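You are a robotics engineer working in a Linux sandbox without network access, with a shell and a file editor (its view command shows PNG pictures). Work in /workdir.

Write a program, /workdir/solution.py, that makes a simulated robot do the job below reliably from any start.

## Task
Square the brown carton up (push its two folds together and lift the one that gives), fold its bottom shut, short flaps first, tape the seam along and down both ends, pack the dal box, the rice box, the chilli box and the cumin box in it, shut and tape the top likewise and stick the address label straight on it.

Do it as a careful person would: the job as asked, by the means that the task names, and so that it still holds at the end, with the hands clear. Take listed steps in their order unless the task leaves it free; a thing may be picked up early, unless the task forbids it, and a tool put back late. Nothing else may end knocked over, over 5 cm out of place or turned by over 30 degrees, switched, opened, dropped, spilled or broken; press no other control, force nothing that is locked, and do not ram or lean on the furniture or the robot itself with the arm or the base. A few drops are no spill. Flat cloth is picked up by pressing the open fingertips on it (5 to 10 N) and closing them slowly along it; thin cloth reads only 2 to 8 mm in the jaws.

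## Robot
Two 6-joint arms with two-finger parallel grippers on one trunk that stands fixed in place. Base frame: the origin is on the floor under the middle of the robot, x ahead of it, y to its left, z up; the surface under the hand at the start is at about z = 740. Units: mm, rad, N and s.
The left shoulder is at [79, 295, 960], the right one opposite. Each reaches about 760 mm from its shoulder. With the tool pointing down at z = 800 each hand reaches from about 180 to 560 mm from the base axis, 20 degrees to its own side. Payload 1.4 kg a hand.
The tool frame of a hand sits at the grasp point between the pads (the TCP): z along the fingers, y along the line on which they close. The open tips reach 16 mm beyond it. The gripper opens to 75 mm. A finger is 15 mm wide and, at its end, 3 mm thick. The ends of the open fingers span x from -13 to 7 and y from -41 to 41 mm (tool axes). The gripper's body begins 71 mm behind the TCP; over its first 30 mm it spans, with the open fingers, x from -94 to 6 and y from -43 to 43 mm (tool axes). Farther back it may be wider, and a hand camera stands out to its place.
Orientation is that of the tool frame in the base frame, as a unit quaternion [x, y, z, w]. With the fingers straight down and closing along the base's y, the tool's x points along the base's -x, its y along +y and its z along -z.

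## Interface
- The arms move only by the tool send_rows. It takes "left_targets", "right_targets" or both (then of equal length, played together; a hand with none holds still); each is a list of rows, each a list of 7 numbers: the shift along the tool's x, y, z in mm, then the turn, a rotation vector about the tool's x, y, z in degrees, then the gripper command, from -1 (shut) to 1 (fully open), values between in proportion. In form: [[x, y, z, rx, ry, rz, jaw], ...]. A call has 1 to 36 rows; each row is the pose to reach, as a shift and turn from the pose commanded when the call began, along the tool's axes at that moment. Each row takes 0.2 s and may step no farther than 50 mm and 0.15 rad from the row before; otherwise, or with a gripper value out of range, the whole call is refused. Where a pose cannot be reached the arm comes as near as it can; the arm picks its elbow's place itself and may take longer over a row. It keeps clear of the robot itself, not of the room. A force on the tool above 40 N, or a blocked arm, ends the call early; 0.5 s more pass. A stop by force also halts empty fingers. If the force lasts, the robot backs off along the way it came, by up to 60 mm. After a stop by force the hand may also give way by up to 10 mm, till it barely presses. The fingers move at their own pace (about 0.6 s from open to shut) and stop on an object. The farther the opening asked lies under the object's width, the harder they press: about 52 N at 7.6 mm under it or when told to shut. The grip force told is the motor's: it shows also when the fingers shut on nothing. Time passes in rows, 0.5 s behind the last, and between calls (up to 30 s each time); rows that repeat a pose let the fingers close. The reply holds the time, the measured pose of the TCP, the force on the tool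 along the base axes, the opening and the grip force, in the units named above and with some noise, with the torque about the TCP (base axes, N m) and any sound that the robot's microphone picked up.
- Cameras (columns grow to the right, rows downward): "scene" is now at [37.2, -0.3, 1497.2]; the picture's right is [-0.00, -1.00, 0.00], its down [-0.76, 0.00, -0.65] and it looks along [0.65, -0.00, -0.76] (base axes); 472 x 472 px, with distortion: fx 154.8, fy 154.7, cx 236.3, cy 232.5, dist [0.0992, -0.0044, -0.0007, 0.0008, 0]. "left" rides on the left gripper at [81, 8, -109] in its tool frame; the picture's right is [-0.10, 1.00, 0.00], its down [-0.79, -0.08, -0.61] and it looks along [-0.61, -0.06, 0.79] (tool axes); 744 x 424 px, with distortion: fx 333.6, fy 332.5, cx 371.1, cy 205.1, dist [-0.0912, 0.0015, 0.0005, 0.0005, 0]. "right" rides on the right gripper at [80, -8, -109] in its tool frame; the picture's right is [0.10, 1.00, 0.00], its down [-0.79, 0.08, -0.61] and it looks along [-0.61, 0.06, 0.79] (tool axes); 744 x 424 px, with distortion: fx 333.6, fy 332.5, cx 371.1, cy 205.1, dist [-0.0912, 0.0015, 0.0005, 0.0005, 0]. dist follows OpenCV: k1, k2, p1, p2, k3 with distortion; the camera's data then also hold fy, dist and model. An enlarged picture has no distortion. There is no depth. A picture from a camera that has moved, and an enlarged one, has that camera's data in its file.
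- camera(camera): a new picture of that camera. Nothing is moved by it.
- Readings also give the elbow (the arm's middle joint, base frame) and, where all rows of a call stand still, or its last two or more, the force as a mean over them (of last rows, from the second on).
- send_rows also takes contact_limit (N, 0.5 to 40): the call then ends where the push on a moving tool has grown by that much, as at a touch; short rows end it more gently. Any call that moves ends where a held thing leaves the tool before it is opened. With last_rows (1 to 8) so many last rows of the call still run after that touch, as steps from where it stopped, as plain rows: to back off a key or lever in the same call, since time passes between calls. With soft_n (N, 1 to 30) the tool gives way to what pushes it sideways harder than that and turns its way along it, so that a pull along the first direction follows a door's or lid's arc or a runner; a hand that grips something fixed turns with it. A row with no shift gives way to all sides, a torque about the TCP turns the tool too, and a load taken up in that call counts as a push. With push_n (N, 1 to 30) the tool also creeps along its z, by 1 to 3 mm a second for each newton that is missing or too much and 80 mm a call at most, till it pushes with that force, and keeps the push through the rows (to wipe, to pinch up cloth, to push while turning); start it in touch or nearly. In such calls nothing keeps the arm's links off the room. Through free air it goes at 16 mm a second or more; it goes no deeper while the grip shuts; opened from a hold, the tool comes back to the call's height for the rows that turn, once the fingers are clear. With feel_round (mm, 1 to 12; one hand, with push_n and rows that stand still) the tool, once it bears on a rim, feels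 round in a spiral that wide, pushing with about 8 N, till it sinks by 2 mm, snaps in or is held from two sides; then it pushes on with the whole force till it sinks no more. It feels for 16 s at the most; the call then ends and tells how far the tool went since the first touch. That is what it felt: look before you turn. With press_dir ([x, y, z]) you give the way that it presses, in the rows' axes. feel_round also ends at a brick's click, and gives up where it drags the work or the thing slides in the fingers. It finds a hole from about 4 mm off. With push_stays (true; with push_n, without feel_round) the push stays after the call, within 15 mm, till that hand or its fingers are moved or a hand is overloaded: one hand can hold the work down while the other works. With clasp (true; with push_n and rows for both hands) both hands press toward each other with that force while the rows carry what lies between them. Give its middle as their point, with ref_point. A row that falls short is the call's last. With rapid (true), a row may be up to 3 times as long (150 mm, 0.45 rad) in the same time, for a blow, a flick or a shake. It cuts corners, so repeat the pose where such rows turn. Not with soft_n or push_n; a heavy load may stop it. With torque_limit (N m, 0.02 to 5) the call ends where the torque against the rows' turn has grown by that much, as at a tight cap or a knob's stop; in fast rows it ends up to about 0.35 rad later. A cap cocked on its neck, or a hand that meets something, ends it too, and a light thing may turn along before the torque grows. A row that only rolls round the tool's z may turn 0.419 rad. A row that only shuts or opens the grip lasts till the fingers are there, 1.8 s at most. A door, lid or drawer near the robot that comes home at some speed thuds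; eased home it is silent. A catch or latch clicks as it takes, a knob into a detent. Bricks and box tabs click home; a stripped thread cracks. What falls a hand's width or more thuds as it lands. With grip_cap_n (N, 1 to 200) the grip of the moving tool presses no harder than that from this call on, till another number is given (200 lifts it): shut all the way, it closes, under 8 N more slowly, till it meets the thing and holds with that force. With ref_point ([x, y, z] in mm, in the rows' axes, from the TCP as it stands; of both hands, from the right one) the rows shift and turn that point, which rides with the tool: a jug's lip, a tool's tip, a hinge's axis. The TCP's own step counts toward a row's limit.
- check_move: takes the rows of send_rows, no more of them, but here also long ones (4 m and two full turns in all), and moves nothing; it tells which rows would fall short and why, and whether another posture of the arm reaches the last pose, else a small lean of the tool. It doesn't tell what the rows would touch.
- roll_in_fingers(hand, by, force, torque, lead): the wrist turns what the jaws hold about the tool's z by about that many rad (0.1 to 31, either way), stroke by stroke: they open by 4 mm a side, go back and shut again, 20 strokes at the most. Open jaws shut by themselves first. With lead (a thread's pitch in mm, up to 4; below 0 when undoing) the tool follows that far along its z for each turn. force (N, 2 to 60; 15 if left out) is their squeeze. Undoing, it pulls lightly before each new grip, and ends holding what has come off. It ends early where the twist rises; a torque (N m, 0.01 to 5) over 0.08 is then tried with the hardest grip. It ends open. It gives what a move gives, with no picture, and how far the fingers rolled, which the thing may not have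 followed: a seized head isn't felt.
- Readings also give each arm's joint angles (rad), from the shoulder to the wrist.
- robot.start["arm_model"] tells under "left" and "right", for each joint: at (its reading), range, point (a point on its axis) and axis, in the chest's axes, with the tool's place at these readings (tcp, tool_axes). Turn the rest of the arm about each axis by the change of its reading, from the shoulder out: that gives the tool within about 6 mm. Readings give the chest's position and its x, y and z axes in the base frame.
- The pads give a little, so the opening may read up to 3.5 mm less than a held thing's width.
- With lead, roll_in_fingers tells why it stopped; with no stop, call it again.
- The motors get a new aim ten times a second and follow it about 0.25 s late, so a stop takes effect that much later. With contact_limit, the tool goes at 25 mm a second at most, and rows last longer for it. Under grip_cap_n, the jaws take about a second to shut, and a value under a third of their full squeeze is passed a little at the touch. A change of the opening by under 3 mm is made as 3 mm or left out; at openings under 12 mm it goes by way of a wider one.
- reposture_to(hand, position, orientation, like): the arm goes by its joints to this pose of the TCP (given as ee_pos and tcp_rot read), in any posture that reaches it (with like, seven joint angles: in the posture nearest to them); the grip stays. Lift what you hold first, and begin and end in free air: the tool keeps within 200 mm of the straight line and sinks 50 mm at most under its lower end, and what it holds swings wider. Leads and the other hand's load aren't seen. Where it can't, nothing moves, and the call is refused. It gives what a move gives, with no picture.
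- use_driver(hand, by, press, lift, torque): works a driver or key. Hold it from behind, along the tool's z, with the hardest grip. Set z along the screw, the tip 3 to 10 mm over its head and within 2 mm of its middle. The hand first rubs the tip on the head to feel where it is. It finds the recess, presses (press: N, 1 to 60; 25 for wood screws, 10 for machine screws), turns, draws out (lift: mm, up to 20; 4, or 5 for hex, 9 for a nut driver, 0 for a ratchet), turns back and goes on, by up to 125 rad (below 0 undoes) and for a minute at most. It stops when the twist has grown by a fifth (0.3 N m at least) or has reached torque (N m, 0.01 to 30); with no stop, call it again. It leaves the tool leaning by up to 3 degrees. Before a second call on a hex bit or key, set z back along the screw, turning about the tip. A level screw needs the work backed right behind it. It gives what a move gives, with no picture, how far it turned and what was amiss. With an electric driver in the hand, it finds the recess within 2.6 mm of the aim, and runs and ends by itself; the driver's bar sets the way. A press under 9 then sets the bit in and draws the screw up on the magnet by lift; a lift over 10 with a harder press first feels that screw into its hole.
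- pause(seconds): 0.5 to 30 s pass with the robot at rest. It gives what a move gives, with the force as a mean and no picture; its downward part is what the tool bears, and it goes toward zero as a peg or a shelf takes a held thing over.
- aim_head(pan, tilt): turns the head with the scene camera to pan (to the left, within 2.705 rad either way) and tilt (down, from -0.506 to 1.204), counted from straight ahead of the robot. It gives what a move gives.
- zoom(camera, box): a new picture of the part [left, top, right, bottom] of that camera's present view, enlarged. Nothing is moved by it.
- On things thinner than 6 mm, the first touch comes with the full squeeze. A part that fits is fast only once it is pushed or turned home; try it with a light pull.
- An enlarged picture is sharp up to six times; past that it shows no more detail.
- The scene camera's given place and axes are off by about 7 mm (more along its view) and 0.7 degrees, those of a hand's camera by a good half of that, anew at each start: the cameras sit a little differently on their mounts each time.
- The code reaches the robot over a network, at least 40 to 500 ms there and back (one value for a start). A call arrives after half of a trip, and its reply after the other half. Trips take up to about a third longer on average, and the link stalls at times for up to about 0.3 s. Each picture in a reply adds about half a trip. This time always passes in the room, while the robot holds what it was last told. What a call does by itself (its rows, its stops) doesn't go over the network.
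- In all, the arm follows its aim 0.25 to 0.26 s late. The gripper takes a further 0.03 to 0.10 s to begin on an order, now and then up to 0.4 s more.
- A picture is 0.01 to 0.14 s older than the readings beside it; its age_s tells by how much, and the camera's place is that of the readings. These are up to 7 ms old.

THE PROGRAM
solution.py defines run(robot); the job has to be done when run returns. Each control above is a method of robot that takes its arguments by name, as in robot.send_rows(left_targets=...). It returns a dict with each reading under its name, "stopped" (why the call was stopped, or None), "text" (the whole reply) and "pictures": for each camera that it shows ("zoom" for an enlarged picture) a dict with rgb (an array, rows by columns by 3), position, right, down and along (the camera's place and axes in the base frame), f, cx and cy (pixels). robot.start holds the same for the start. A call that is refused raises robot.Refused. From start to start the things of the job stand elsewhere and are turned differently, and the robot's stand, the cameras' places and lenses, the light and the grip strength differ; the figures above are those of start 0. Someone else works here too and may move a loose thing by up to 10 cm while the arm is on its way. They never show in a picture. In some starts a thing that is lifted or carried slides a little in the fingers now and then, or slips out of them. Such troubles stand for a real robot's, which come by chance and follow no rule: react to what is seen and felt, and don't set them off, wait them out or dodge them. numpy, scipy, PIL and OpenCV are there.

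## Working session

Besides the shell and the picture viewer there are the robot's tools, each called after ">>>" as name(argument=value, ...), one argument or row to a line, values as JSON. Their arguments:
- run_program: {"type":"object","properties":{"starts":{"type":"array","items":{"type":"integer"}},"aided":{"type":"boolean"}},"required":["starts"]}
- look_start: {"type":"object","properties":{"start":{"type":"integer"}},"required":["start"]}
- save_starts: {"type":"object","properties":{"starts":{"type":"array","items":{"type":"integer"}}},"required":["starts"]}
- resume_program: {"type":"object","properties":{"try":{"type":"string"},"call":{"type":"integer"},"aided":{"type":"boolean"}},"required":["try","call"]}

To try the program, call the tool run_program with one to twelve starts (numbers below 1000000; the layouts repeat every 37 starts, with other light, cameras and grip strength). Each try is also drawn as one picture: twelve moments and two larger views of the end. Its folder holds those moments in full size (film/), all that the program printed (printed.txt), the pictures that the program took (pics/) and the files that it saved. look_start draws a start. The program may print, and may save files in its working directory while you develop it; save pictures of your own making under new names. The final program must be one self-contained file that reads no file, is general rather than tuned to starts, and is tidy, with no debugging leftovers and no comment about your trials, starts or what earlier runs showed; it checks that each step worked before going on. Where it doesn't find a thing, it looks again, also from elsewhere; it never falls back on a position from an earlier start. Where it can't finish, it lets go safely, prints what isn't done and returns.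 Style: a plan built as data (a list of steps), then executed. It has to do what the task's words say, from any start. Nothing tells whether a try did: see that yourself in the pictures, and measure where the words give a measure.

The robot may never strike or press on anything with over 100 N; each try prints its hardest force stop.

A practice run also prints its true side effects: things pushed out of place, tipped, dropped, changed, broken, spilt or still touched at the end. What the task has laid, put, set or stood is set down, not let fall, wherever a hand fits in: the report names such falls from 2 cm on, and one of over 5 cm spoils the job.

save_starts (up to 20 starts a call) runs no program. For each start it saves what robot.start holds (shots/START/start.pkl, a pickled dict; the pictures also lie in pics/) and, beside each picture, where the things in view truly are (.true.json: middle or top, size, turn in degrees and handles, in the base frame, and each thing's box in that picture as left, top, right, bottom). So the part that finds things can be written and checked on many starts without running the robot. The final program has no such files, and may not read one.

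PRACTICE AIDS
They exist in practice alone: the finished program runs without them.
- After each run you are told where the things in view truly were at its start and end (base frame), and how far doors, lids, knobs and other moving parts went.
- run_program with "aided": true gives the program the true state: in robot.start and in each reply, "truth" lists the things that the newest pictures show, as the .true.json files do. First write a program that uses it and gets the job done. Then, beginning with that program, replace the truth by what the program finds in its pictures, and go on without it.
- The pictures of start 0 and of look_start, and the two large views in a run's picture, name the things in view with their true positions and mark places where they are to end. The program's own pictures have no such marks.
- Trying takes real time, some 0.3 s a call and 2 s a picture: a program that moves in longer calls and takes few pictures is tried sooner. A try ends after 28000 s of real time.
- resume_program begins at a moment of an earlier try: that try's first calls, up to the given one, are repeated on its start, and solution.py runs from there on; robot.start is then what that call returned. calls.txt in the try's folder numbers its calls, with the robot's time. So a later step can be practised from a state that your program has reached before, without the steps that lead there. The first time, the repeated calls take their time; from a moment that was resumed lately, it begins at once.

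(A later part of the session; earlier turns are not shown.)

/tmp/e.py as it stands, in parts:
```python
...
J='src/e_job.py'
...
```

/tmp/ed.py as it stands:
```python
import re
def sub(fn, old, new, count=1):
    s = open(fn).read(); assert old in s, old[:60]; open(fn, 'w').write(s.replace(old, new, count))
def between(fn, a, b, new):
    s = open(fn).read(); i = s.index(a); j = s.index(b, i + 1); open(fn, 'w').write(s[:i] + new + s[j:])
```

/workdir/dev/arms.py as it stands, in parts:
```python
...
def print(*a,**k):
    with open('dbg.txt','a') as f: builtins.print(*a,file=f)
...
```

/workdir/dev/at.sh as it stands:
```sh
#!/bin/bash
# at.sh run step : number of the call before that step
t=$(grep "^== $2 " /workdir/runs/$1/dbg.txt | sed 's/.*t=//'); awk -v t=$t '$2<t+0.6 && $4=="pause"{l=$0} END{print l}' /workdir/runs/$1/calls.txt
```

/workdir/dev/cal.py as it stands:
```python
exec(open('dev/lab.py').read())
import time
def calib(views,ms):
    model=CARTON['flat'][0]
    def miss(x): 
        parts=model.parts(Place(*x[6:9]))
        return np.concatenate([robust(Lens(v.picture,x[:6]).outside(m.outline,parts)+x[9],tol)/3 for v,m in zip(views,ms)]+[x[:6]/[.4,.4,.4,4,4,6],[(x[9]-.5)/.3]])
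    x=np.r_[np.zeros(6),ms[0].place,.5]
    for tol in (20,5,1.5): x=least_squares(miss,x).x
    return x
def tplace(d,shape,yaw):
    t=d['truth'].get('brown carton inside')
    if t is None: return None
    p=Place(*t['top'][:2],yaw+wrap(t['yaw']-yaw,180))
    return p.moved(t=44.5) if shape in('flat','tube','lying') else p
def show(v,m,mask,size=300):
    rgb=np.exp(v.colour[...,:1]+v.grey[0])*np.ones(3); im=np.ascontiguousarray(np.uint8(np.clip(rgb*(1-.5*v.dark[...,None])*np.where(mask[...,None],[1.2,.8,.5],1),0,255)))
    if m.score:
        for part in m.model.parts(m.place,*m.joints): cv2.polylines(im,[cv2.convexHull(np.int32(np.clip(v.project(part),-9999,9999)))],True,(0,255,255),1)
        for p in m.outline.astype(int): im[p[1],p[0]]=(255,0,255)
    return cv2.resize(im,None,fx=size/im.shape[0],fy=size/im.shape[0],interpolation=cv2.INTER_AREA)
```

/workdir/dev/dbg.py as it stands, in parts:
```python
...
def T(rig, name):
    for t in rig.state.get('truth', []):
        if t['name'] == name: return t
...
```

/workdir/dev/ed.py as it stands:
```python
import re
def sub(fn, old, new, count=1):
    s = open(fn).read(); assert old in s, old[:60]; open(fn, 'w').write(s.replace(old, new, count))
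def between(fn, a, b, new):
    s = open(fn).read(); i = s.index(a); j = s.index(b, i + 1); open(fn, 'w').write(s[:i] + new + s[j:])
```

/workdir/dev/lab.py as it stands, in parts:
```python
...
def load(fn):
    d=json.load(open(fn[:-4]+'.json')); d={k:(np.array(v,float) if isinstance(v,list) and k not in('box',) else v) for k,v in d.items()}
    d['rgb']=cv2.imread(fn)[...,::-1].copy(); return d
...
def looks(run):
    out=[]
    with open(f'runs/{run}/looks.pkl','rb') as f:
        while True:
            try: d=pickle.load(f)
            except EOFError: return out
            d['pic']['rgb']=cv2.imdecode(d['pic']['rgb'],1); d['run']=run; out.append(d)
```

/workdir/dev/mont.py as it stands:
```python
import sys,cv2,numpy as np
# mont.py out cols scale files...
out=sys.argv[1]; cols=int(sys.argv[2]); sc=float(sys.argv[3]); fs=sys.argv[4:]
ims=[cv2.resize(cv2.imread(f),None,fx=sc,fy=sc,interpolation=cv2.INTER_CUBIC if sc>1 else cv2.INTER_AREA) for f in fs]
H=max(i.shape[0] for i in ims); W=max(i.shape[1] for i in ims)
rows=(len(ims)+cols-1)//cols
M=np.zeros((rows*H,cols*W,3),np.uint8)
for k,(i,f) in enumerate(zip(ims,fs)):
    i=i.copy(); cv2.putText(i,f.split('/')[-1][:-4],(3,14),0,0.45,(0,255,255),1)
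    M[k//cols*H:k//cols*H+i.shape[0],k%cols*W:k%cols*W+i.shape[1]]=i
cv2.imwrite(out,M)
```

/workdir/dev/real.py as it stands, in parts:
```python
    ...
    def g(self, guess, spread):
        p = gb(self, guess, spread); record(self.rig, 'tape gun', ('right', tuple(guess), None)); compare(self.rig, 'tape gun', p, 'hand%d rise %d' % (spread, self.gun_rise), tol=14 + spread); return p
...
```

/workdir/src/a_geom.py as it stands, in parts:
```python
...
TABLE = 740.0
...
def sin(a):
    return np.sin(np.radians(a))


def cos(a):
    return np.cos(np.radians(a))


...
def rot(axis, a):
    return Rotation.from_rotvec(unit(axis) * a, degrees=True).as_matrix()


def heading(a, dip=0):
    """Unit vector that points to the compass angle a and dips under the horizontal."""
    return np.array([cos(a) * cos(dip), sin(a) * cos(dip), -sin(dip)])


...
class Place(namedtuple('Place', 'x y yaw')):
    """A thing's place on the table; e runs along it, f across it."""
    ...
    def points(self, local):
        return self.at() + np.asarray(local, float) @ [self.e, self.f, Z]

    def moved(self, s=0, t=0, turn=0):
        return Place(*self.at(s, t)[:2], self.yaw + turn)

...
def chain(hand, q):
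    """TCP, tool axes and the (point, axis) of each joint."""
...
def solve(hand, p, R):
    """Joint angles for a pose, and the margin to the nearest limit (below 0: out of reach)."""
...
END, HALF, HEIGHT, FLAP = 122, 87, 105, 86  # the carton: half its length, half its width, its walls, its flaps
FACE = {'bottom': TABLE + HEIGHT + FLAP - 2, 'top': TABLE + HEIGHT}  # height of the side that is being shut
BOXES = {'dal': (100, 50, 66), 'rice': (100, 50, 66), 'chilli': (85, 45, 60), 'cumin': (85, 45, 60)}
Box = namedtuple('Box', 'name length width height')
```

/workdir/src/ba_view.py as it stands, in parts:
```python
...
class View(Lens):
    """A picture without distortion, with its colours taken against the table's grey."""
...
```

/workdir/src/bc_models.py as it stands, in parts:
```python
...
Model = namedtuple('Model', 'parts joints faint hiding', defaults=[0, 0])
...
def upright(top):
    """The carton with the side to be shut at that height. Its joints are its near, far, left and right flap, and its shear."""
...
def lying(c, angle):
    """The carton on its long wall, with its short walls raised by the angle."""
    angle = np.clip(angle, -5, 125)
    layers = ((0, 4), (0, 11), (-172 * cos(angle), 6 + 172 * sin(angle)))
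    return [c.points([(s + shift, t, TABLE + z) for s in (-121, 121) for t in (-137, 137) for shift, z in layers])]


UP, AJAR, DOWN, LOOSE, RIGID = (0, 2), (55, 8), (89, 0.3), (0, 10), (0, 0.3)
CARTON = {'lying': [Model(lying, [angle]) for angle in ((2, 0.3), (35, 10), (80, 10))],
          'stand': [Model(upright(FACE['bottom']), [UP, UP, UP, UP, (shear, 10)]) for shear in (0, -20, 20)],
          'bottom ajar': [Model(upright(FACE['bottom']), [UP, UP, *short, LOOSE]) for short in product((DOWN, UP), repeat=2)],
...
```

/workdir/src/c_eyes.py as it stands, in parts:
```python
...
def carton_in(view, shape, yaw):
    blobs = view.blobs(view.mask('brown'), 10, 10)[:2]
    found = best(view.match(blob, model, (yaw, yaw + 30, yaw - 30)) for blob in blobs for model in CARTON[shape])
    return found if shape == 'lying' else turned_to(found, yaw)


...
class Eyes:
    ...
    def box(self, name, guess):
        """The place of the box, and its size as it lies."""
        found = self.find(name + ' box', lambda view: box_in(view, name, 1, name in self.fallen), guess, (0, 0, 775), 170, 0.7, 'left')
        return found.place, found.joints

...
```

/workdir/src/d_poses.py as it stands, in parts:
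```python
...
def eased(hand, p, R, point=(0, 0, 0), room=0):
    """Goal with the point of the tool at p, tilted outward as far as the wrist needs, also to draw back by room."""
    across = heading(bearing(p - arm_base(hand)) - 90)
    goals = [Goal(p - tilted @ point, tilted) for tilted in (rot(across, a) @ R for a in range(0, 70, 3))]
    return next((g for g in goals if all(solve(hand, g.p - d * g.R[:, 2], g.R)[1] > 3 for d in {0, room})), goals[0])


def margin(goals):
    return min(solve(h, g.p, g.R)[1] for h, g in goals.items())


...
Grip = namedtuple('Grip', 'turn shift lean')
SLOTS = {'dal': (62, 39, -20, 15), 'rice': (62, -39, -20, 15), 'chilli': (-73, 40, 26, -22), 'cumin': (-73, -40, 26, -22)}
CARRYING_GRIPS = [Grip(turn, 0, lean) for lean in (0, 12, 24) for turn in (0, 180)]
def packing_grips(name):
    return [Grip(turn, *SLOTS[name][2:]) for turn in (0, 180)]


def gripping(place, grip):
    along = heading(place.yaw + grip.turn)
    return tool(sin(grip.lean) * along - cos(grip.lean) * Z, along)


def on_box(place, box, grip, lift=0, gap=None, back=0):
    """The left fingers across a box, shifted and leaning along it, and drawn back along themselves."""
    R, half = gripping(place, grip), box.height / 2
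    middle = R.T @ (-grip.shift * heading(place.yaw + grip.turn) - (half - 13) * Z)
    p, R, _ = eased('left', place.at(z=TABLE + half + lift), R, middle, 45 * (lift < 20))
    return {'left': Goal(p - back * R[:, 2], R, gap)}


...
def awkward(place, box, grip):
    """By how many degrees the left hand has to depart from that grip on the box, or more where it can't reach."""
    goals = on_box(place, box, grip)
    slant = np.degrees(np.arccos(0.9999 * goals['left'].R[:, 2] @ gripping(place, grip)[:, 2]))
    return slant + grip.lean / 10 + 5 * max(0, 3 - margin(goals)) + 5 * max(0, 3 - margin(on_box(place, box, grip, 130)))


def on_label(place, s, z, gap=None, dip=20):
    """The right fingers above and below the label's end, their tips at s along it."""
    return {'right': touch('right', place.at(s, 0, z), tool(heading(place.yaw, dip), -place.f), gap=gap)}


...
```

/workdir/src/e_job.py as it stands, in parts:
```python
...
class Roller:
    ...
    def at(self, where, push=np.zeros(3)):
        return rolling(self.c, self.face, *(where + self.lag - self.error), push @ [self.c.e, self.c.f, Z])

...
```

```bash
cd /workdir; python3 dev/mont.py v/a.png 3 0.75 runs/091_start25/pics/857_zoom.png runs/091_start25/pics/869_zoom.png runs/091_start25/pics/865_zoom.png; grep label runs/091_start25/err.txt | head -5; cat > /tmp/t1.py <<'E'
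exec(open('dev/cal.py').read())
for L in (Place(759,-388,1),Place(759,-388,-7)):
  print([ (round(margin(on_label(L,s,z))), solve('right',*on_label(L,s,z)['right'][:2])[0].round()) for s,z in ((-85,822),(-35,812))])
E
python3 /tmp/t1.py
```

```text
24 label None 0.98 [815.] [ 756. -386.    1.] [-3. -2. -0.]
2233 label None 0.98 [815.] [ 756. -386.  181.] [ 3.  2. -0.]
2266 label None 0.98 [815.] [ 784. -386.  182.] [3. 2. 1.]
2297 label None 0.99 [815.] [ 812. -386.    2.] [-4. -3. -0.]
2347 label None 0.95 [815.] [ 840. -387.    2.] [-5. -2.  0.]
[(34, array([-17.,  56., 100., -45.,  73.,  84.])), (34, array([-15.,  64.,  83., -36.,  75.,  84.]))]
[(30, array([-13.,  54., 104., -48.,  85.,  88.])), (30, array([-12.,  63.,  87., -40.,  85.,  88.]))]
Traceback (most recent call last):
  File "/workdir/dev/mont.py", line 4, in <module>
    ims=[cv2.resize(cv2.imread(f),None,fx=sc,fy=sc,interpolation=cv2.INTER_CUBIC if sc>1 else cv2.INTER_AREA) for f in fs]
         ~~~~~~~~~~^^^^^^^^^^^^^^^^^^^^^^^^^^^^^^^^^^^^^^^^^^^^^^^^^^^^^^^^^^^^^^^^^^^^^^^^^^^^^^^^^^^^^^^^^^
cv2.error: OpenCV(4.12.0) /io/opencv/modules/imgproc/src/resize.cpp:4208: error: (-215:Assertion failed) !ssize.empty() in function 'resize'
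```

View /workdir/v/a.png

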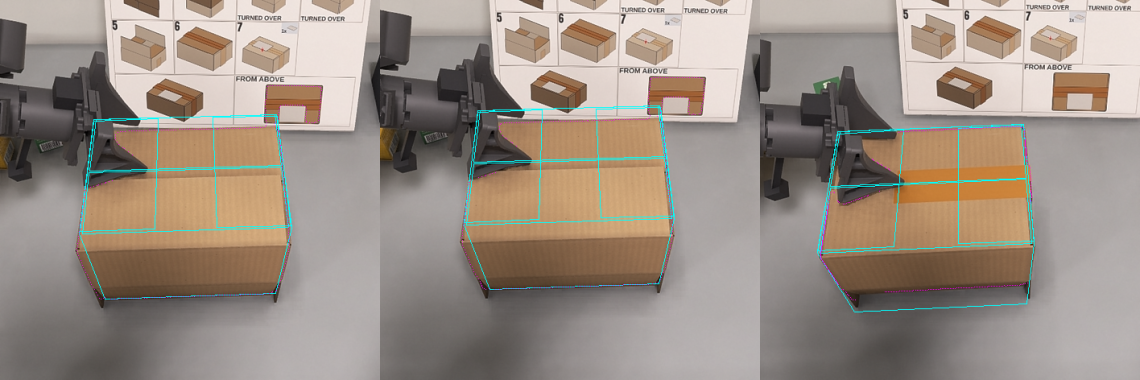

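```bash
cd /workdir; ls runs/091_start25/pics/*.png | sed 's/.*\///' | sort -n | awk -F_ '$1>=850 && $1<900' | tr '\n' ' '; ls runs/091_start25/film | tr '\n' ' '; sed -n 1,3p runs/091_start25/calls.txt
```

```text
854_zoom.png 857_right.png 859_right.png 863_zoom.png 00_0s.png 01_136s.png 02_370s.png 03_892s.png 04_1361s.png 05_2304s.png 06_2347s.png 07_2455s.png 08_2524s.png 09_2598s.png 10_2661s.png 11_2716s.png 1 1.1 s send_rows
2 5.1 s send_rows
3 6.6 s aim_head
```

```bash
cd /workdir; ls runs/091_start25/pics/*.png | sed 's/.*\///' | sort -n | awk -F_ '$1>=863' | head -40| tr '\n' ' '; python3 - <<'E'
exec(open('dev/cal.py').read())
L=[d for d in looks('091_start25') if d['name']=='label']
ims=[]
for d in L[1:4]:
    im=d['pic']['rgb']
    if im.ndim<3: im=cv2.imdecode(im,1)
    ims.append(cv2.resize(im[...,::-1],None,fx=.8,fy=.8))
cv2.imwrite('v/a.png',np.hstack(ims)); print('ok',[d['time'] for d in L]); print({k:(v.get('centre'),v.get('size')) for k,v in L[1]['truth'].items()})
E
```

```text
863_zoom.png 911_zoom.png 912_zoom.png 914_right.png 919_zoom.png 921_zoom.png 922_zoom.png 924_zoom.png 925_zoom.png 933_zoom.png 937_zoom.png 945_zoom.png 949_zoom.png 958_zoom.png 962_zoom.png 963_zoom.png 964_zoom.png 965_zoom.png 966_zoom.png 968_scene.png 969_zoom.png 970_zoom.png 971_zoom.png 973_scene.png 975_scene.png 976_zoom.png 977_zoom.png 978_zoom.png 980_scene.png 981_zoom.png 989_zoom.png 993_zoom.png 994_zoom.png 995_zoom.png 996_zoom.png 998_scene.png 999_zoom.png 1000_zoom.png 1001_zoom.png 1003_scene.png ok [24.5, 2233.3, 2266.1, 2296.6, 2346.8, 2412.6, 2479.1, 2548.3, 2614.8, 2682.3]
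{'brown carton': ([519.0, 25.0, 792.0], [240.0, 101.0, 4.0]), 'dal box': ([391.0, -24.0, 780.0], [100.0, 50.0, 66.0]), 'brown carton inside': (None, [228.0, 158.0]), 'rice box': ([458.0, -30.0, 780.0], [100.0, 50.0, 66.0]), 'chilli box': ([393.0, 103.0, 777.0], [85.0, 45.0, 60.0]), 'cumin box': ([462.0, 99.0, 777.0], [85.0, 45.0, 60.0]), 'address label': ([759.0, -388.0, 815.0], [76.0, 114.0, 0.0]), 'red tape gun': ([383.0, -513.0, 769.0], [307.0, 125.0, 58.0])}
```

View /workdir/v/a.png

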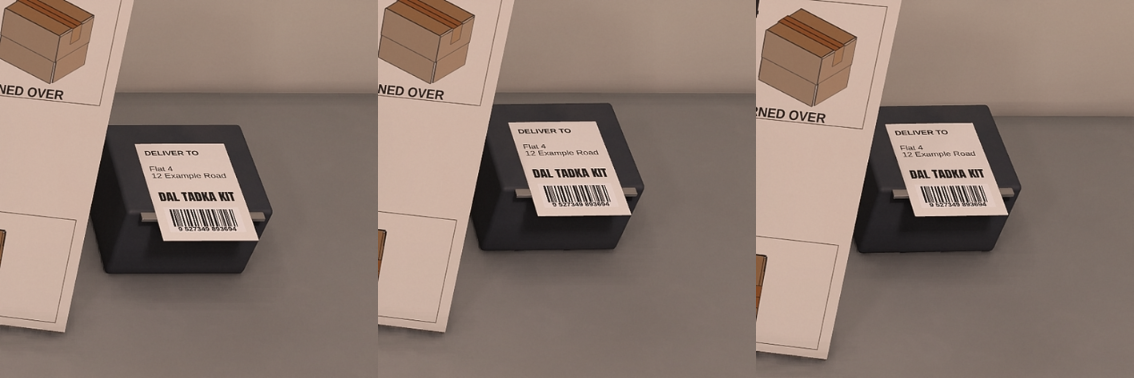

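```bash
cd /workdir; grep -n -E 'chilli|resync|Trouble|reach' runs/091_start20/dbg.txt | grep -v 'hardest at [0-9]* N$' | cut -c1-210 | tail -14; grep chilli runs/091_start20/err.txt | cut -c1-110 | tail -7; cat > /tmp/t1.py <<'E'
exec(open('dev/cal.py').read())
for c in (Place(407,-27,83),Place(449,54,95),Place(470,30,90),Place(395,30,90)):
  o=[]
  for name in BOXES:
    s,t,sh,le=SLOTS[name]; pl=c.moved(s,t); g=Grip(0,sh,le); box=Box(name,*BOXES[name])
    R=gripping(pl,g); half=box.height/2; middle=R.T@(-g.shift*heading(pl.yaw)-(half-13)*Z); R2=rot(c.e,-9*np.sign(t))@R
    for lift in (8,103):
        p,R3,_=eased('left',pl.at(z=TABLE+half+lift),R2,middle,45*(lift<20)); o.append('%d/%d'%(np.degrees(np.arccos(min(1,R3[:,2]@R2[:,2]))),np.degrees(np.arcsin(R3[:,2]@c.f))))
  print(c,o)
E
python3 /tmp/t1.py
```

```text
425:   ?eye chilli box None hand (85, 45, 60) [218. 158. 103.] err [ 1. -3.  6.]
432:  !! resync left [28. 11. 52.]
433:>> Trouble: could not take the chilli box
435:   ?eye chilli box None hand (85, 45, 60) [218. 159. 104.] err [ 2. -4.  7.]
442:  !! resync left [40.  8. 52.]
444:   ?eye chilli box None hand (85, 45, 60) [219. 159. 104.] err [ 2. -3.  7.]
451:  !! resync left [31.  9. 51.]
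453:   ?eye chilli box None hand (85, 45, 60) [218. 159. 104.] err [ 2. -4.  7.]
460:  !! resync left [34. 10. 50.]
462:   ?eye chilli box None hand (85, 45, 60) [219. 159. 104.] err [ 2. -3.  7.]
469:  !! resync left [36.  9. 52.]
471:   ?eye chilli box None hand (85, 45, 60) [219. 159. 104.] err [ 3. -3.  7.]
478:  !! resync left [39.  9. 55.]
479:>> Trouble: could not take the chilli box
1966 chilli box None hand (85, 45, 60) [219. 159. 104.] [ 2. -3.  7.]
1985 chilli box None 0.97 (85, 45, 60) [223. 159.  97.] [ 2.  1. -0.]
1992 chilli box None hand (85, 45, 60) [218. 159. 104.] [ 2. -4.  7.]
2011 chilli box None 0.97 (85, 45, 60) [223. 159.  97.] [2. 1. 0.]
2018 chilli box None hand (85, 45, 60) [219. 159. 104.] [ 2. -3.  7.]
2036 chilli box None 0.97 (85, 45, 60) [223. 159.  97.] [2. 1. 0.]
2043 chilli box None hand (85, 45, 60) [219. 159. 104.] [ 3. -3.  7.]
Place(x=407, y=-27, yaw=83) ['2/11', '5/13', '5/-3', '8/-1', '0/8', '0/8', '0/-8', '0/-8']
Place(x=449, y=54, yaw=95) ['0/8', '2/11', '2/-6', '8/-1', '0/8', '0/8', '0/-8', '0/-8']
Place(x=470, y=30, yaw=90) ['2/11', '5/13', '8/-1', '11/1', '0/8', '0/8', '0/-8', '0/-8']
Place(x=395, y=30, yaw=90) ['0/8', '0/8', '0/-8', '2/-6', '0/8', '0/8', '0/-8', '0/-8']
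```

```bash
cd /workdir; sed -n '415,432p' runs/091_start20/dbg.txt | grep -v ', the hardest at [0-9]* N$' | cut -c1-330; grep -c . runs/091_start20/printed.txt; cat > /tmp/t1.py <<'E'
exec(open('dev/cal.py').read())
at=Place(219,159,104); box=Box('chilli',*BOXES['chilli'])
for g in packing_grips('chilli')+CARRYING_GRIPS:
    G=on_box(at,box,g)['left']; q,m=solve('left',G.p,G.R); p,R,J=chain('left',q)
    print(g,round(awkward(at,box,g)),q.round(),'wrist',J[4][0].round(),'corner',(p+R@[-94,0,-71]).round(),'cam',(p+R@[81,8,-109]).round())
E
python3 /tmp/t1.py; grep -h -o "would meet[^;.]*" runs/09*/dbg.txt | sort | uniq -c
```

```text
   ?eye chilli box None hand (85, 45, 60) [219. 159. 103.] err [ 2. -3.  6.]
  !! resync left [36. 10. 53.]
   ?eye chilli box None hand (85, 45, 60) [218. 158. 103.] err [ 1. -3.  6.]
  !! resync left [28. 11. 52.]
0
Grip(turn=0, shift=26, lean=-22) -1 [ 33.  -6. 160.  10.  75. -41.] wrist [207. 205. 958.] corner [227. 125. 888.] cam [192. 299. 858.]
Grip(turn=180, shift=26, lean=-22) 383 [ 48.  19. 132.  49. 100. 153.] wrist [231. 113. 958.] corner [211. 193. 888.] cam [246.  19. 858.]
Grip(turn=0, shift=0, lean=0) 1 [ 47.  14. 138.  28.  90. -29.] wrist [230. 116. 954.] corner [242.  68. 858.] cam [207. 240. 896.]
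Grip(turn=180, shift=0, lean=0) 226 [ 34.  -0. 155.  25.  90. 138.] wrist [208. 202. 953.] corner [196. 250. 858.] cam [231.  78. 896.]
Grip(turn=0, shift=0, lean=12) 2 [ 51.  24. 128.  39.  95. -25.] wrist [238.  84. 941.] corner [245.  55. 837.] cam [213. 216. 910.]
Grip(turn=180, shift=0, lean=12) 149 [ 25.  -3. 163.  12.  81. 130.] wrist [200. 234. 941.] corner [193. 263. 837.] cam [225. 102. 910.]
Grip(turn=0, shift=0, lean=24) 3 [ 53.  34. 118.  50.  99. -21.] wrist [245.  54. 921.] corner [247.  48. 814.] cam [220. 190. 920.]
Grip(turn=180, shift=0, lean=24) 36 [ 15.  -0. 170.  -2.  69. 122.] wrist [193. 264. 921.] corner [191. 270. 814.] cam [218. 128. 920.]
     23 would meet the robot's body
```

```bash
cd /workdir; grep chilli runs/091_start20/err.txt | cut -c1-110 | head -3; sed -n '424,432p' runs/091_start20/dbg.txt | cut -c1-130; dev/at.sh 091_start20 15; for r in runs/09[01]*; do grep -h -o "^  ## .*would meet.*" $r/dbg.txt | head -1 | cut -c1-330; done; python3 - <<'E'
import json,glob,numpy as np
o=[]
for s in range(37):
    for f in glob.glob('/workdir/shots/%d/**/*scene*.true.json'%s,recursive=True)[:1]:
        d=json.load(open(f)); d=d['things'] if isinstance(d,dict) and 'things' in d else d
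        for t in d:
            if t['name'].endswith(' box') and t['centre'][0]<290: o.append('%d:%s%s'%(s,t['name'][:2],np.int32(t['centre'][:2]+[t['yaw']]).tolist()))
print(' '.join(o).replace(', ',','))
E
```

```text
18 chilli box None 0.97 (85, 45, 60) [223. 160.  97.] [3. 2. 0.]
1675 chilli box None 0.97 (85, 45, 60) [223. 159.  97.] [2. 1. 0.]
1675 chilli box None 0.97 (85, 45, 60) [223. 159.  97.] [2. 1. 0.]
  ## 1914 stops so far: 1, the hardest at 40 N
   ?eye chilli box None hand (85, 45, 60) [218. 158. 103.] err [ 1. -3.  6.]
  ## 1915 left hand out of reach, approached as far as the arm can: row 2 (row 2: the arm would meet the robot's body; short by 11
  ## 1922 stops so far: 1, the hardest at 40 N
  ## 1924 stops so far: 1, the hardest at 40 N
  ## 1925 stops so far: 1, the hardest at 40 N
  ## 1926 stops so far: 1, the hardest at 40 N
  ## 1932 stops so far: 1, the hardest at 40 N
  !! resync left [28. 11. 52.]
755 1653.6 s pause
  ## 703 right hand out of reach, approached as far as the arm can: row 13 (row 13: the arm would meet the robot's body; short by 10.0 mm and 0.0 rad)
  ## 126 right hand out of reach, approached as far as the arm can: row 6 (row 6: the arm would meet the robot's body; short by 8.0 mm and 0.035 rad)
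  ## 700 right hand out of reach, approached as far as the arm can: row 16 (row 16: the arm would meet the robot's body; short by 9.0 mm and 0.052 rad)
  ## 61 left hand out of reach, approached as far as the arm can: row 5 (row 5: the arm would meet the robot's body; short by 15.0 mm and 0.0 rad)
  ## 1059 right hand out of reach, approached as far as the arm can: row 14 (row 14: the arm would meet the robot's body; short by 4.0 mm and 0.017 rad)
4:ri[281,186,-150] 5:da[279,251,-76] 10:da[274,102,-129] 11:da[279,425,-20] 13:da[245,145,-52] 20:ch[222,157,97] 22:ri[271,366,-9] 24:da[260,369,92] 26:da[282,501,-117] 27:da[276,278,88] 29:da[283,152,83] 35:da[282,452,-47] 35:cu[258,331,116]
```

```bash
cd /workdir; cp -r src src_bak6; cat dev/lk.py | head -20; grep -n "def match" -A32 src/ba_view.py
```

```text
# lk.py run name t1 t2 ... : recorded looks nearest to those times, with the fit
import sys
exec(open('dev/cal.py').read())
L=[l for l in looks(sys.argv[1]) if sys.argv[2] in l['name']]; ims=[]
for t in map(float,sys.argv[3:]):
    l=min(L,key=lambda l:abs(l['time']-t)); v=View(l['pic'],l['fix'],l['grey']) if l['info'][0]=='scene' or 'label' in l['name'] else View(l['pic']); im=l['pic']['rgb'].copy()
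    if l['name']=='carton':
        m=carton_in(v,l['info'][2],l['info'][1][2]); print(round(l['time']),l['info'][2],round(m.score,2),np.round(m.place),np.round(m.joints),'true',np.round(tplace(l,l['info'][2],m.place.yaw) or 0))
        for part in m.model.parts(m.place,*m.joints): cv2.polylines(im,[cv2.convexHull(np.int32(np.clip(v.project(part),-9999,9999)))],True,(0,255,255),1)
        for p in m.outline.astype(int): im[p[1],p[0]]=(255,0,255)
    ims.append(cv2.resize(im,None,fx=380/im.shape[0],fy=380/im.shape[0],interpolation=cv2.INTER_AREA))
tile(ims,min(4,len(ims)))
114:    def match(self, blob, model, yaws):
115-        """Fits the model's place and joints to the blob's rim. The score is how much the two overlap."""
116-        outline, (usual, spread) = self.outline(blob), np.reshape(model.joints, (-1, 2)).T
117-        parts = lambda x: model.parts(Place(*x[:3]), *x[3:])
118-        miss = lambda x, tolerance: np.r_[robust(self.outside(outline, parts(x)) + 0.5, tolerance), (x[3:] - usual) / spread]
119-        middle = parts([0, 0, 0, *usual])[0].mean(0)
120-        seen = self.ground(np.argwhere(blob).mean(0)[::-1], middle[2])
121-        starts = [[*Place(*seen[:2], yaw).moved(-middle[0], middle[1]), *usual] for yaw in yaws]
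122-        if len(outline) < 20 or not 0.3 < blob.sum() / (1 + self.draw(parts(starts[0])).sum()) < 3:
123-            return NO_MATCH
124-        reach = np.sqrt(blob.sum()) / 25
125-        x = min((least_squares(miss, x, args=(reach,), max_nfev=25) for x in starts), key=lambda fit: fit.cost).x
126-        for tolerance in (max(1.5, reach / 3), 1.5):
127-            x = least_squares(miss, x, args=(tolerance,), max_nfev=25).x
128-        drawn, plain = (self.draw(parts(x)[first:], model.hiding) for first in (0, model.faint))
129-        score = np.mean([(drawn & blob).sum() / (wanted & ~self.dark | blob).sum() for wanted in (drawn, plain)])
130-        return Match(score, Place(*x[:3]), x[3:], model, outline)
131-
132-
133-def robust(miss, tolerance):
134-    """Residuals of which those far over the tolerance count for little."""
135-    return np.sign(miss) * np.sqrt(np.log1p((miss / tolerance) ** 2))
```

```bash
cd /workdir; python3 - <<'E'
exec(open('dev/ed.py').read())
M='src/bc_models.py'
between(M,'def upright(top):','def lying(', '''def upright(top):
    """The carton with the side to be shut at that height. Its joints are its near, far, left and right flap, its shear
    and, if it stands on its other flaps, the near one of those."""
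    def parts(c, near, far, left, right, shear, foot=None):
        floor = top - HEIGHT
        flap = lambda a, z=top, reach=FLAP: ((0, z), (abs(reach) * sin(a), z + reach * cos(a)))
        long = lambda way, *how: [(s, way * (HALF - d), z) for s in (3 - END, END - 3) for d, z in flap(*how)]
        short = lambda way, *how: [(way * (END - d), t, z) for t in (3 - HALF, HALF - 3) for d, z in flap(*how)]
        local = [list(product((-END, END), (-HALF, HALF), (floor, top))), long(-1, near), long(1, far), short(1, left), short(-1, right)]
        if foot is not None:
            local += [long(-1, foot, floor, TABLE - floor), *[short(way, 0, floor, TABLE - floor) for way in (1, -1)]]
        return [c.points(np.array(part) @ [X, [sin(shear), cos(shear), 0], Z]) for part in local]
    return parts


''')
between(M,"UP, AJAR, DOWN","BOX_COLOURS",'''UP, AJAR, DOWN, LOOSE, RIGID = (0, 2), (55, 8), (89, 0.3), (0, 10), (0, 0.3)
LONG_FLAPS = ((DOWN, DOWN), *product((AJAR, UP), repeat=2))
CARTON = {'lying': [Model(lying, [angle]) for angle in ((2, 0.3), (35, 10), (80, 10))],
          'stand': [Model(upright(FACE['bottom']), [UP, UP, UP, UP, (shear, 10), UP]) for shear in (0, -20, 20)],
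          'bottom ajar': [Model(upright(FACE['bottom']), [UP, UP, *short, LOOSE, UP]) for short in product((DOWN, UP), repeat=2)],
          'bottom': [Model(upright(FACE['bottom']), [*long, DOWN, DOWN, RIGID, (2, 5)]) for long in LONG_FLAPS],
          'open': [Model(upright(FACE['top']), [UP, UP, UP, UP, RIGID])],
          'top': [Model(upright(FACE['top']), [*long, DOWN, DOWN, RIGID]) for long in LONG_FLAPS]}
''')
E
cat > /tmp/t2.py <<'E'
import sys,time
exec(open('dev/cal.py').read())
for run in sys.argv[1:]:
    L=[l for l in looks(run) if l['name']=='carton' and l['info'][0]=='scene' and l['info'][2] in('bottom','stand','bottom ajar')][:14:2]; o=[]; t0=time.time()
    for l in L:
        v=View(l['pic'],l['fix'],l['grey']); m=carton_in(v,l['info'][2],l['info'][1][2]); tp=tplace(l,l['info'][2],m.place.yaw)
        if tp: o.append('%s %.2f %d,%d,%d f%d/%d'%(l['info'][2][-2:],m.score,*tp.local(m.place.at()),m.place.yaw-tp.yaw,m.joints[5],max(l['truth'].get('brown carton %s top flap'%k,{}).get('now',0) for k in('front','back'))))
    print(run,'%.1fs'%((time.time()-t0)/len(L)),' | '.join(o))
E
python3 /tmp/t2.py 091_start21 091_start20 & python3 /tmp/t2.py 091_start4 091_start23; wait
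```

```text
091_start21 3.0s nd 0.92 -9,0,0 f1/0 | ar 0.96 -2,3,0 f0/0 | om 0.86 -5,0,-8 f9/0 | om 0.84 -2,-3,0 f2/0 | om 0.86 0,0,0 f5/0 | om 0.89 -1,0,0 f7/0 | om 0.84 -5,0,0 f2/0
091_start20 3.3s nd 0.92 -10,-1,0 f1/0 | ar 0.96 -2,2,0 f-1/0 | om 0.89 0,1,0 f4/0 | om 0.92 0,1,0 f0/0 | om 0.97 1,1,0 f0/0 | om 0.96 2,1,0 f-1/0 | om 0.80 2,-4,24 f-10/0
091_start4 3.8s nd 0.89 -12,0,0 f-1/0 | ar 0.92 -4,-2,0 f1/0 | om 0.90 -1,0,0 f3/4 | om 0.92 -3,0,0 f0/0 | om 0.97 -1,0,0 f0/0 | om 0.96 2,0,0 f0/0 | om 0.81 19,-1,36 f-19/0
091_start23 3.1s nd 0.93 -16,-4,0 f1/0 | nd 0.94 -9,-3,0 f1/0 | om 0.96 0,-1,0 f4/4 | om 0.77 -15,-16,16 f4/3 | om 0.98 1,0,0 f0/0 | om 0.91 1,25,0 f2/1 | om 0.81 -11,-13,11 f5/1
```

```bash
cd /workdir; cat > /tmp/t2.py <<'E'
import sys,time
exec(open('dev/cal.py').read())
new=dict(CARTON); src=open('src_bak6/bc_models.py').read(); G=dict(globals()); exec(src,G); old=G['CARTON']
for run in sys.argv[1:]:
    L=[l for l in looks(run) if l['name']=='carton' and l['info'][0]=='scene' and l['info'][2] in('bottom',)][:13]; o=[]
    for l in L:
        v=View(l['pic'],l['fix'],l['grey']); r=[]
        for models in (old,new):
            CARTON.update(models); m=carton_in(v,l['info'][2],l['info'][1][2]); tp=tplace(l,l['info'][2],m.place.yaw)
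            if tp: r.append((m.score,*tp.local(m.place.at()),m.place.yaw-tp.yaw,m.joints[-1]))
        if r and (np.abs(np.array(r)[:,1:4])>[6,6,2.5]).any(): o.append('t%d y%d/%d old %.2f %d,%d,%d new %.2f %d,%d,%d f%d'%(l['time'],l['info'][1][2],tp.yaw,*r[0][:4],*r[1]))
    print(run,len(L),*o,sep='\n  ')
E
python3 /tmp/t2.py 091_start21 091_start20 & python3 /tmp/t2.py 091_start4 091_start23; wait
```

```text
091_start4
  13
  t661 y90/91 old 0.93 2,0,0 new 0.81 19,-1,36 f-19
091_start23
  13
  t463 y80/80 old 0.96 0,0,0 new 0.77 -15,-16,16 f4
  t522 y225/225 old 0.93 -1,0,0 new 0.91 1,25,0 f2
  t556 y80/81 old 0.97 3,0,0 new 0.81 -11,-13,11 f5
  t657 y80/81 old 0.96 0,0,0 new 0.74 -11,-32,1 f2
091_start21
  13
  t397 y88/91 old 0.87 -1,22,0 new 0.92 -1,2,0 f12
  t417 y91/91 old 0.87 -1,22,0 new 0.86 -5,0,-8 f9
  t523 y91/91 old 0.85 -1,32,0 new 0.84 -3,-2,0 f2
  t544 y92/92 old 0.85 -1,32,0 new 0.84 -2,-3,0 f2
  t675 y92/91 old 0.85 -2,32,0 new 0.82 -5,-3,1 f1
  t697 y92/92 old 0.85 1,31,0 new 0.86 0,0,0 f5
  t815 y92/92 old 0.85 0,32,0 new 0.88 -1,0,0 f5
  t836 y92/92 old 0.86 -1,32,0 new 0.89 -1,0,0 f7
  t956 y92/92 old 0.84 0,32,0 new 0.86 -2,0,0 f4
  t987 y93/93 old 0.85 -3,32,0 new 0.84 -5,0,0 f2
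  t1150 y100/100 old 0.94 0,13,0 new 0.98 0,4,0 f6
091_start20
  13
  t368 y97/93 old 0.88 0,5,-2 new 0.85 -10,0,-1 f5
  t384 y90/92 old 0.88 0,7,0 new 0.89 0,1,0 f4
  t578 y92/92 old 0.94 0,1,0 new 0.80 2,-4,24 f-10
  t732 y92/100 old 0.83 -12,-25,0 new 0.89 -5,-3,0 f-15
```

```bash
cd /workdir; python3 - <<'E'
exec(open('dev/ed.py').read())
M='src/bc_models.py'
between(M,'def upright(top):','def lying(', '''def upright(top):
    """The carton with the side to be shut at that height. Its joints are its near, far, left and right flap, its shear
    and, while it stands on its other flaps, how far the near one of those is bent in."""
    def parts(c, near, far, left, right, shear, foot=0):
        flap = lambda a: ((0, top), (FLAP * sin(a), top + FLAP * cos(a)))
        section = ((-HALF, top), (HALF, top), (HALF, TABLE), (FLAP * sin(foot) - HALF, TABLE), (-HALF, top - HEIGHT + 1))
        local = [[(s, t, z) for s in (-END, END) for t, z in section],
                 *[[(s, way * (HALF - d), z) for s in (3 - END, END - 3) for d, z in flap(a)] for way, a in ((-1, near), (1, far))],
                 *[[(way * (END - d), t, z) for t in (3 - HALF, HALF - 3) for d, z in flap(a)] for way, a in ((1, left), (-1, right))]]
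        return [c.points(np.array(part) @ [X, [sin(shear), cos(shear), 0], Z]) for part in local]
    return parts


''')
sub(M,"(shear, 10), UP])","(shear, 10)])"); sub(M,"LOOSE, UP])","LOOSE])")
E
python3 /tmp/t2.py 091_start21 091_start20 & python3 /tmp/t2.py 091_start4 091_start23; wait
```

```text
091_start4
  13
091_start23
  13
091_start21
  13
  t397 y88/91 old 0.87 -1,22,0 new 0.92 0,3,0 f12
  t417 y91/92 old 0.87 -1,22,0 new 0.92 0,3,0 f12
  t523 y91/92 old 0.85 -1,32,0 new 0.95 0,3,0 f19
  t544 y92/92 old 0.85 -1,32,0 new 0.95 0,3,0 f19
  t675 y92/91 old 0.85 -2,32,0 new 0.95 0,3,0 f19
  t697 y92/92 old 0.85 1,31,0 new 0.95 0,1,0 f20
  t815 y92/91 old 0.85 0,32,0 new 0.96 0,2,0 f20
  t836 y92/91 old 0.86 -1,32,0 new 0.95 0,3,0 f19
  t956 y92/93 old 0.84 0,32,0 new 0.95 0,2,0 f20
  t987 y93/93 old 0.85 -3,32,0 new 0.95 0,3,0 f19
  t1150 y100/100 old 0.94 0,13,0 new 0.98 1,4,0 f7
091_start20
  13
  t384 y90/93 old 0.88 0,7,0 new 0.89 0,1,0 f4
  t732 y92/100 old 0.83 -12,-25,0 new 0.88 -2,-2,0 f-15
```

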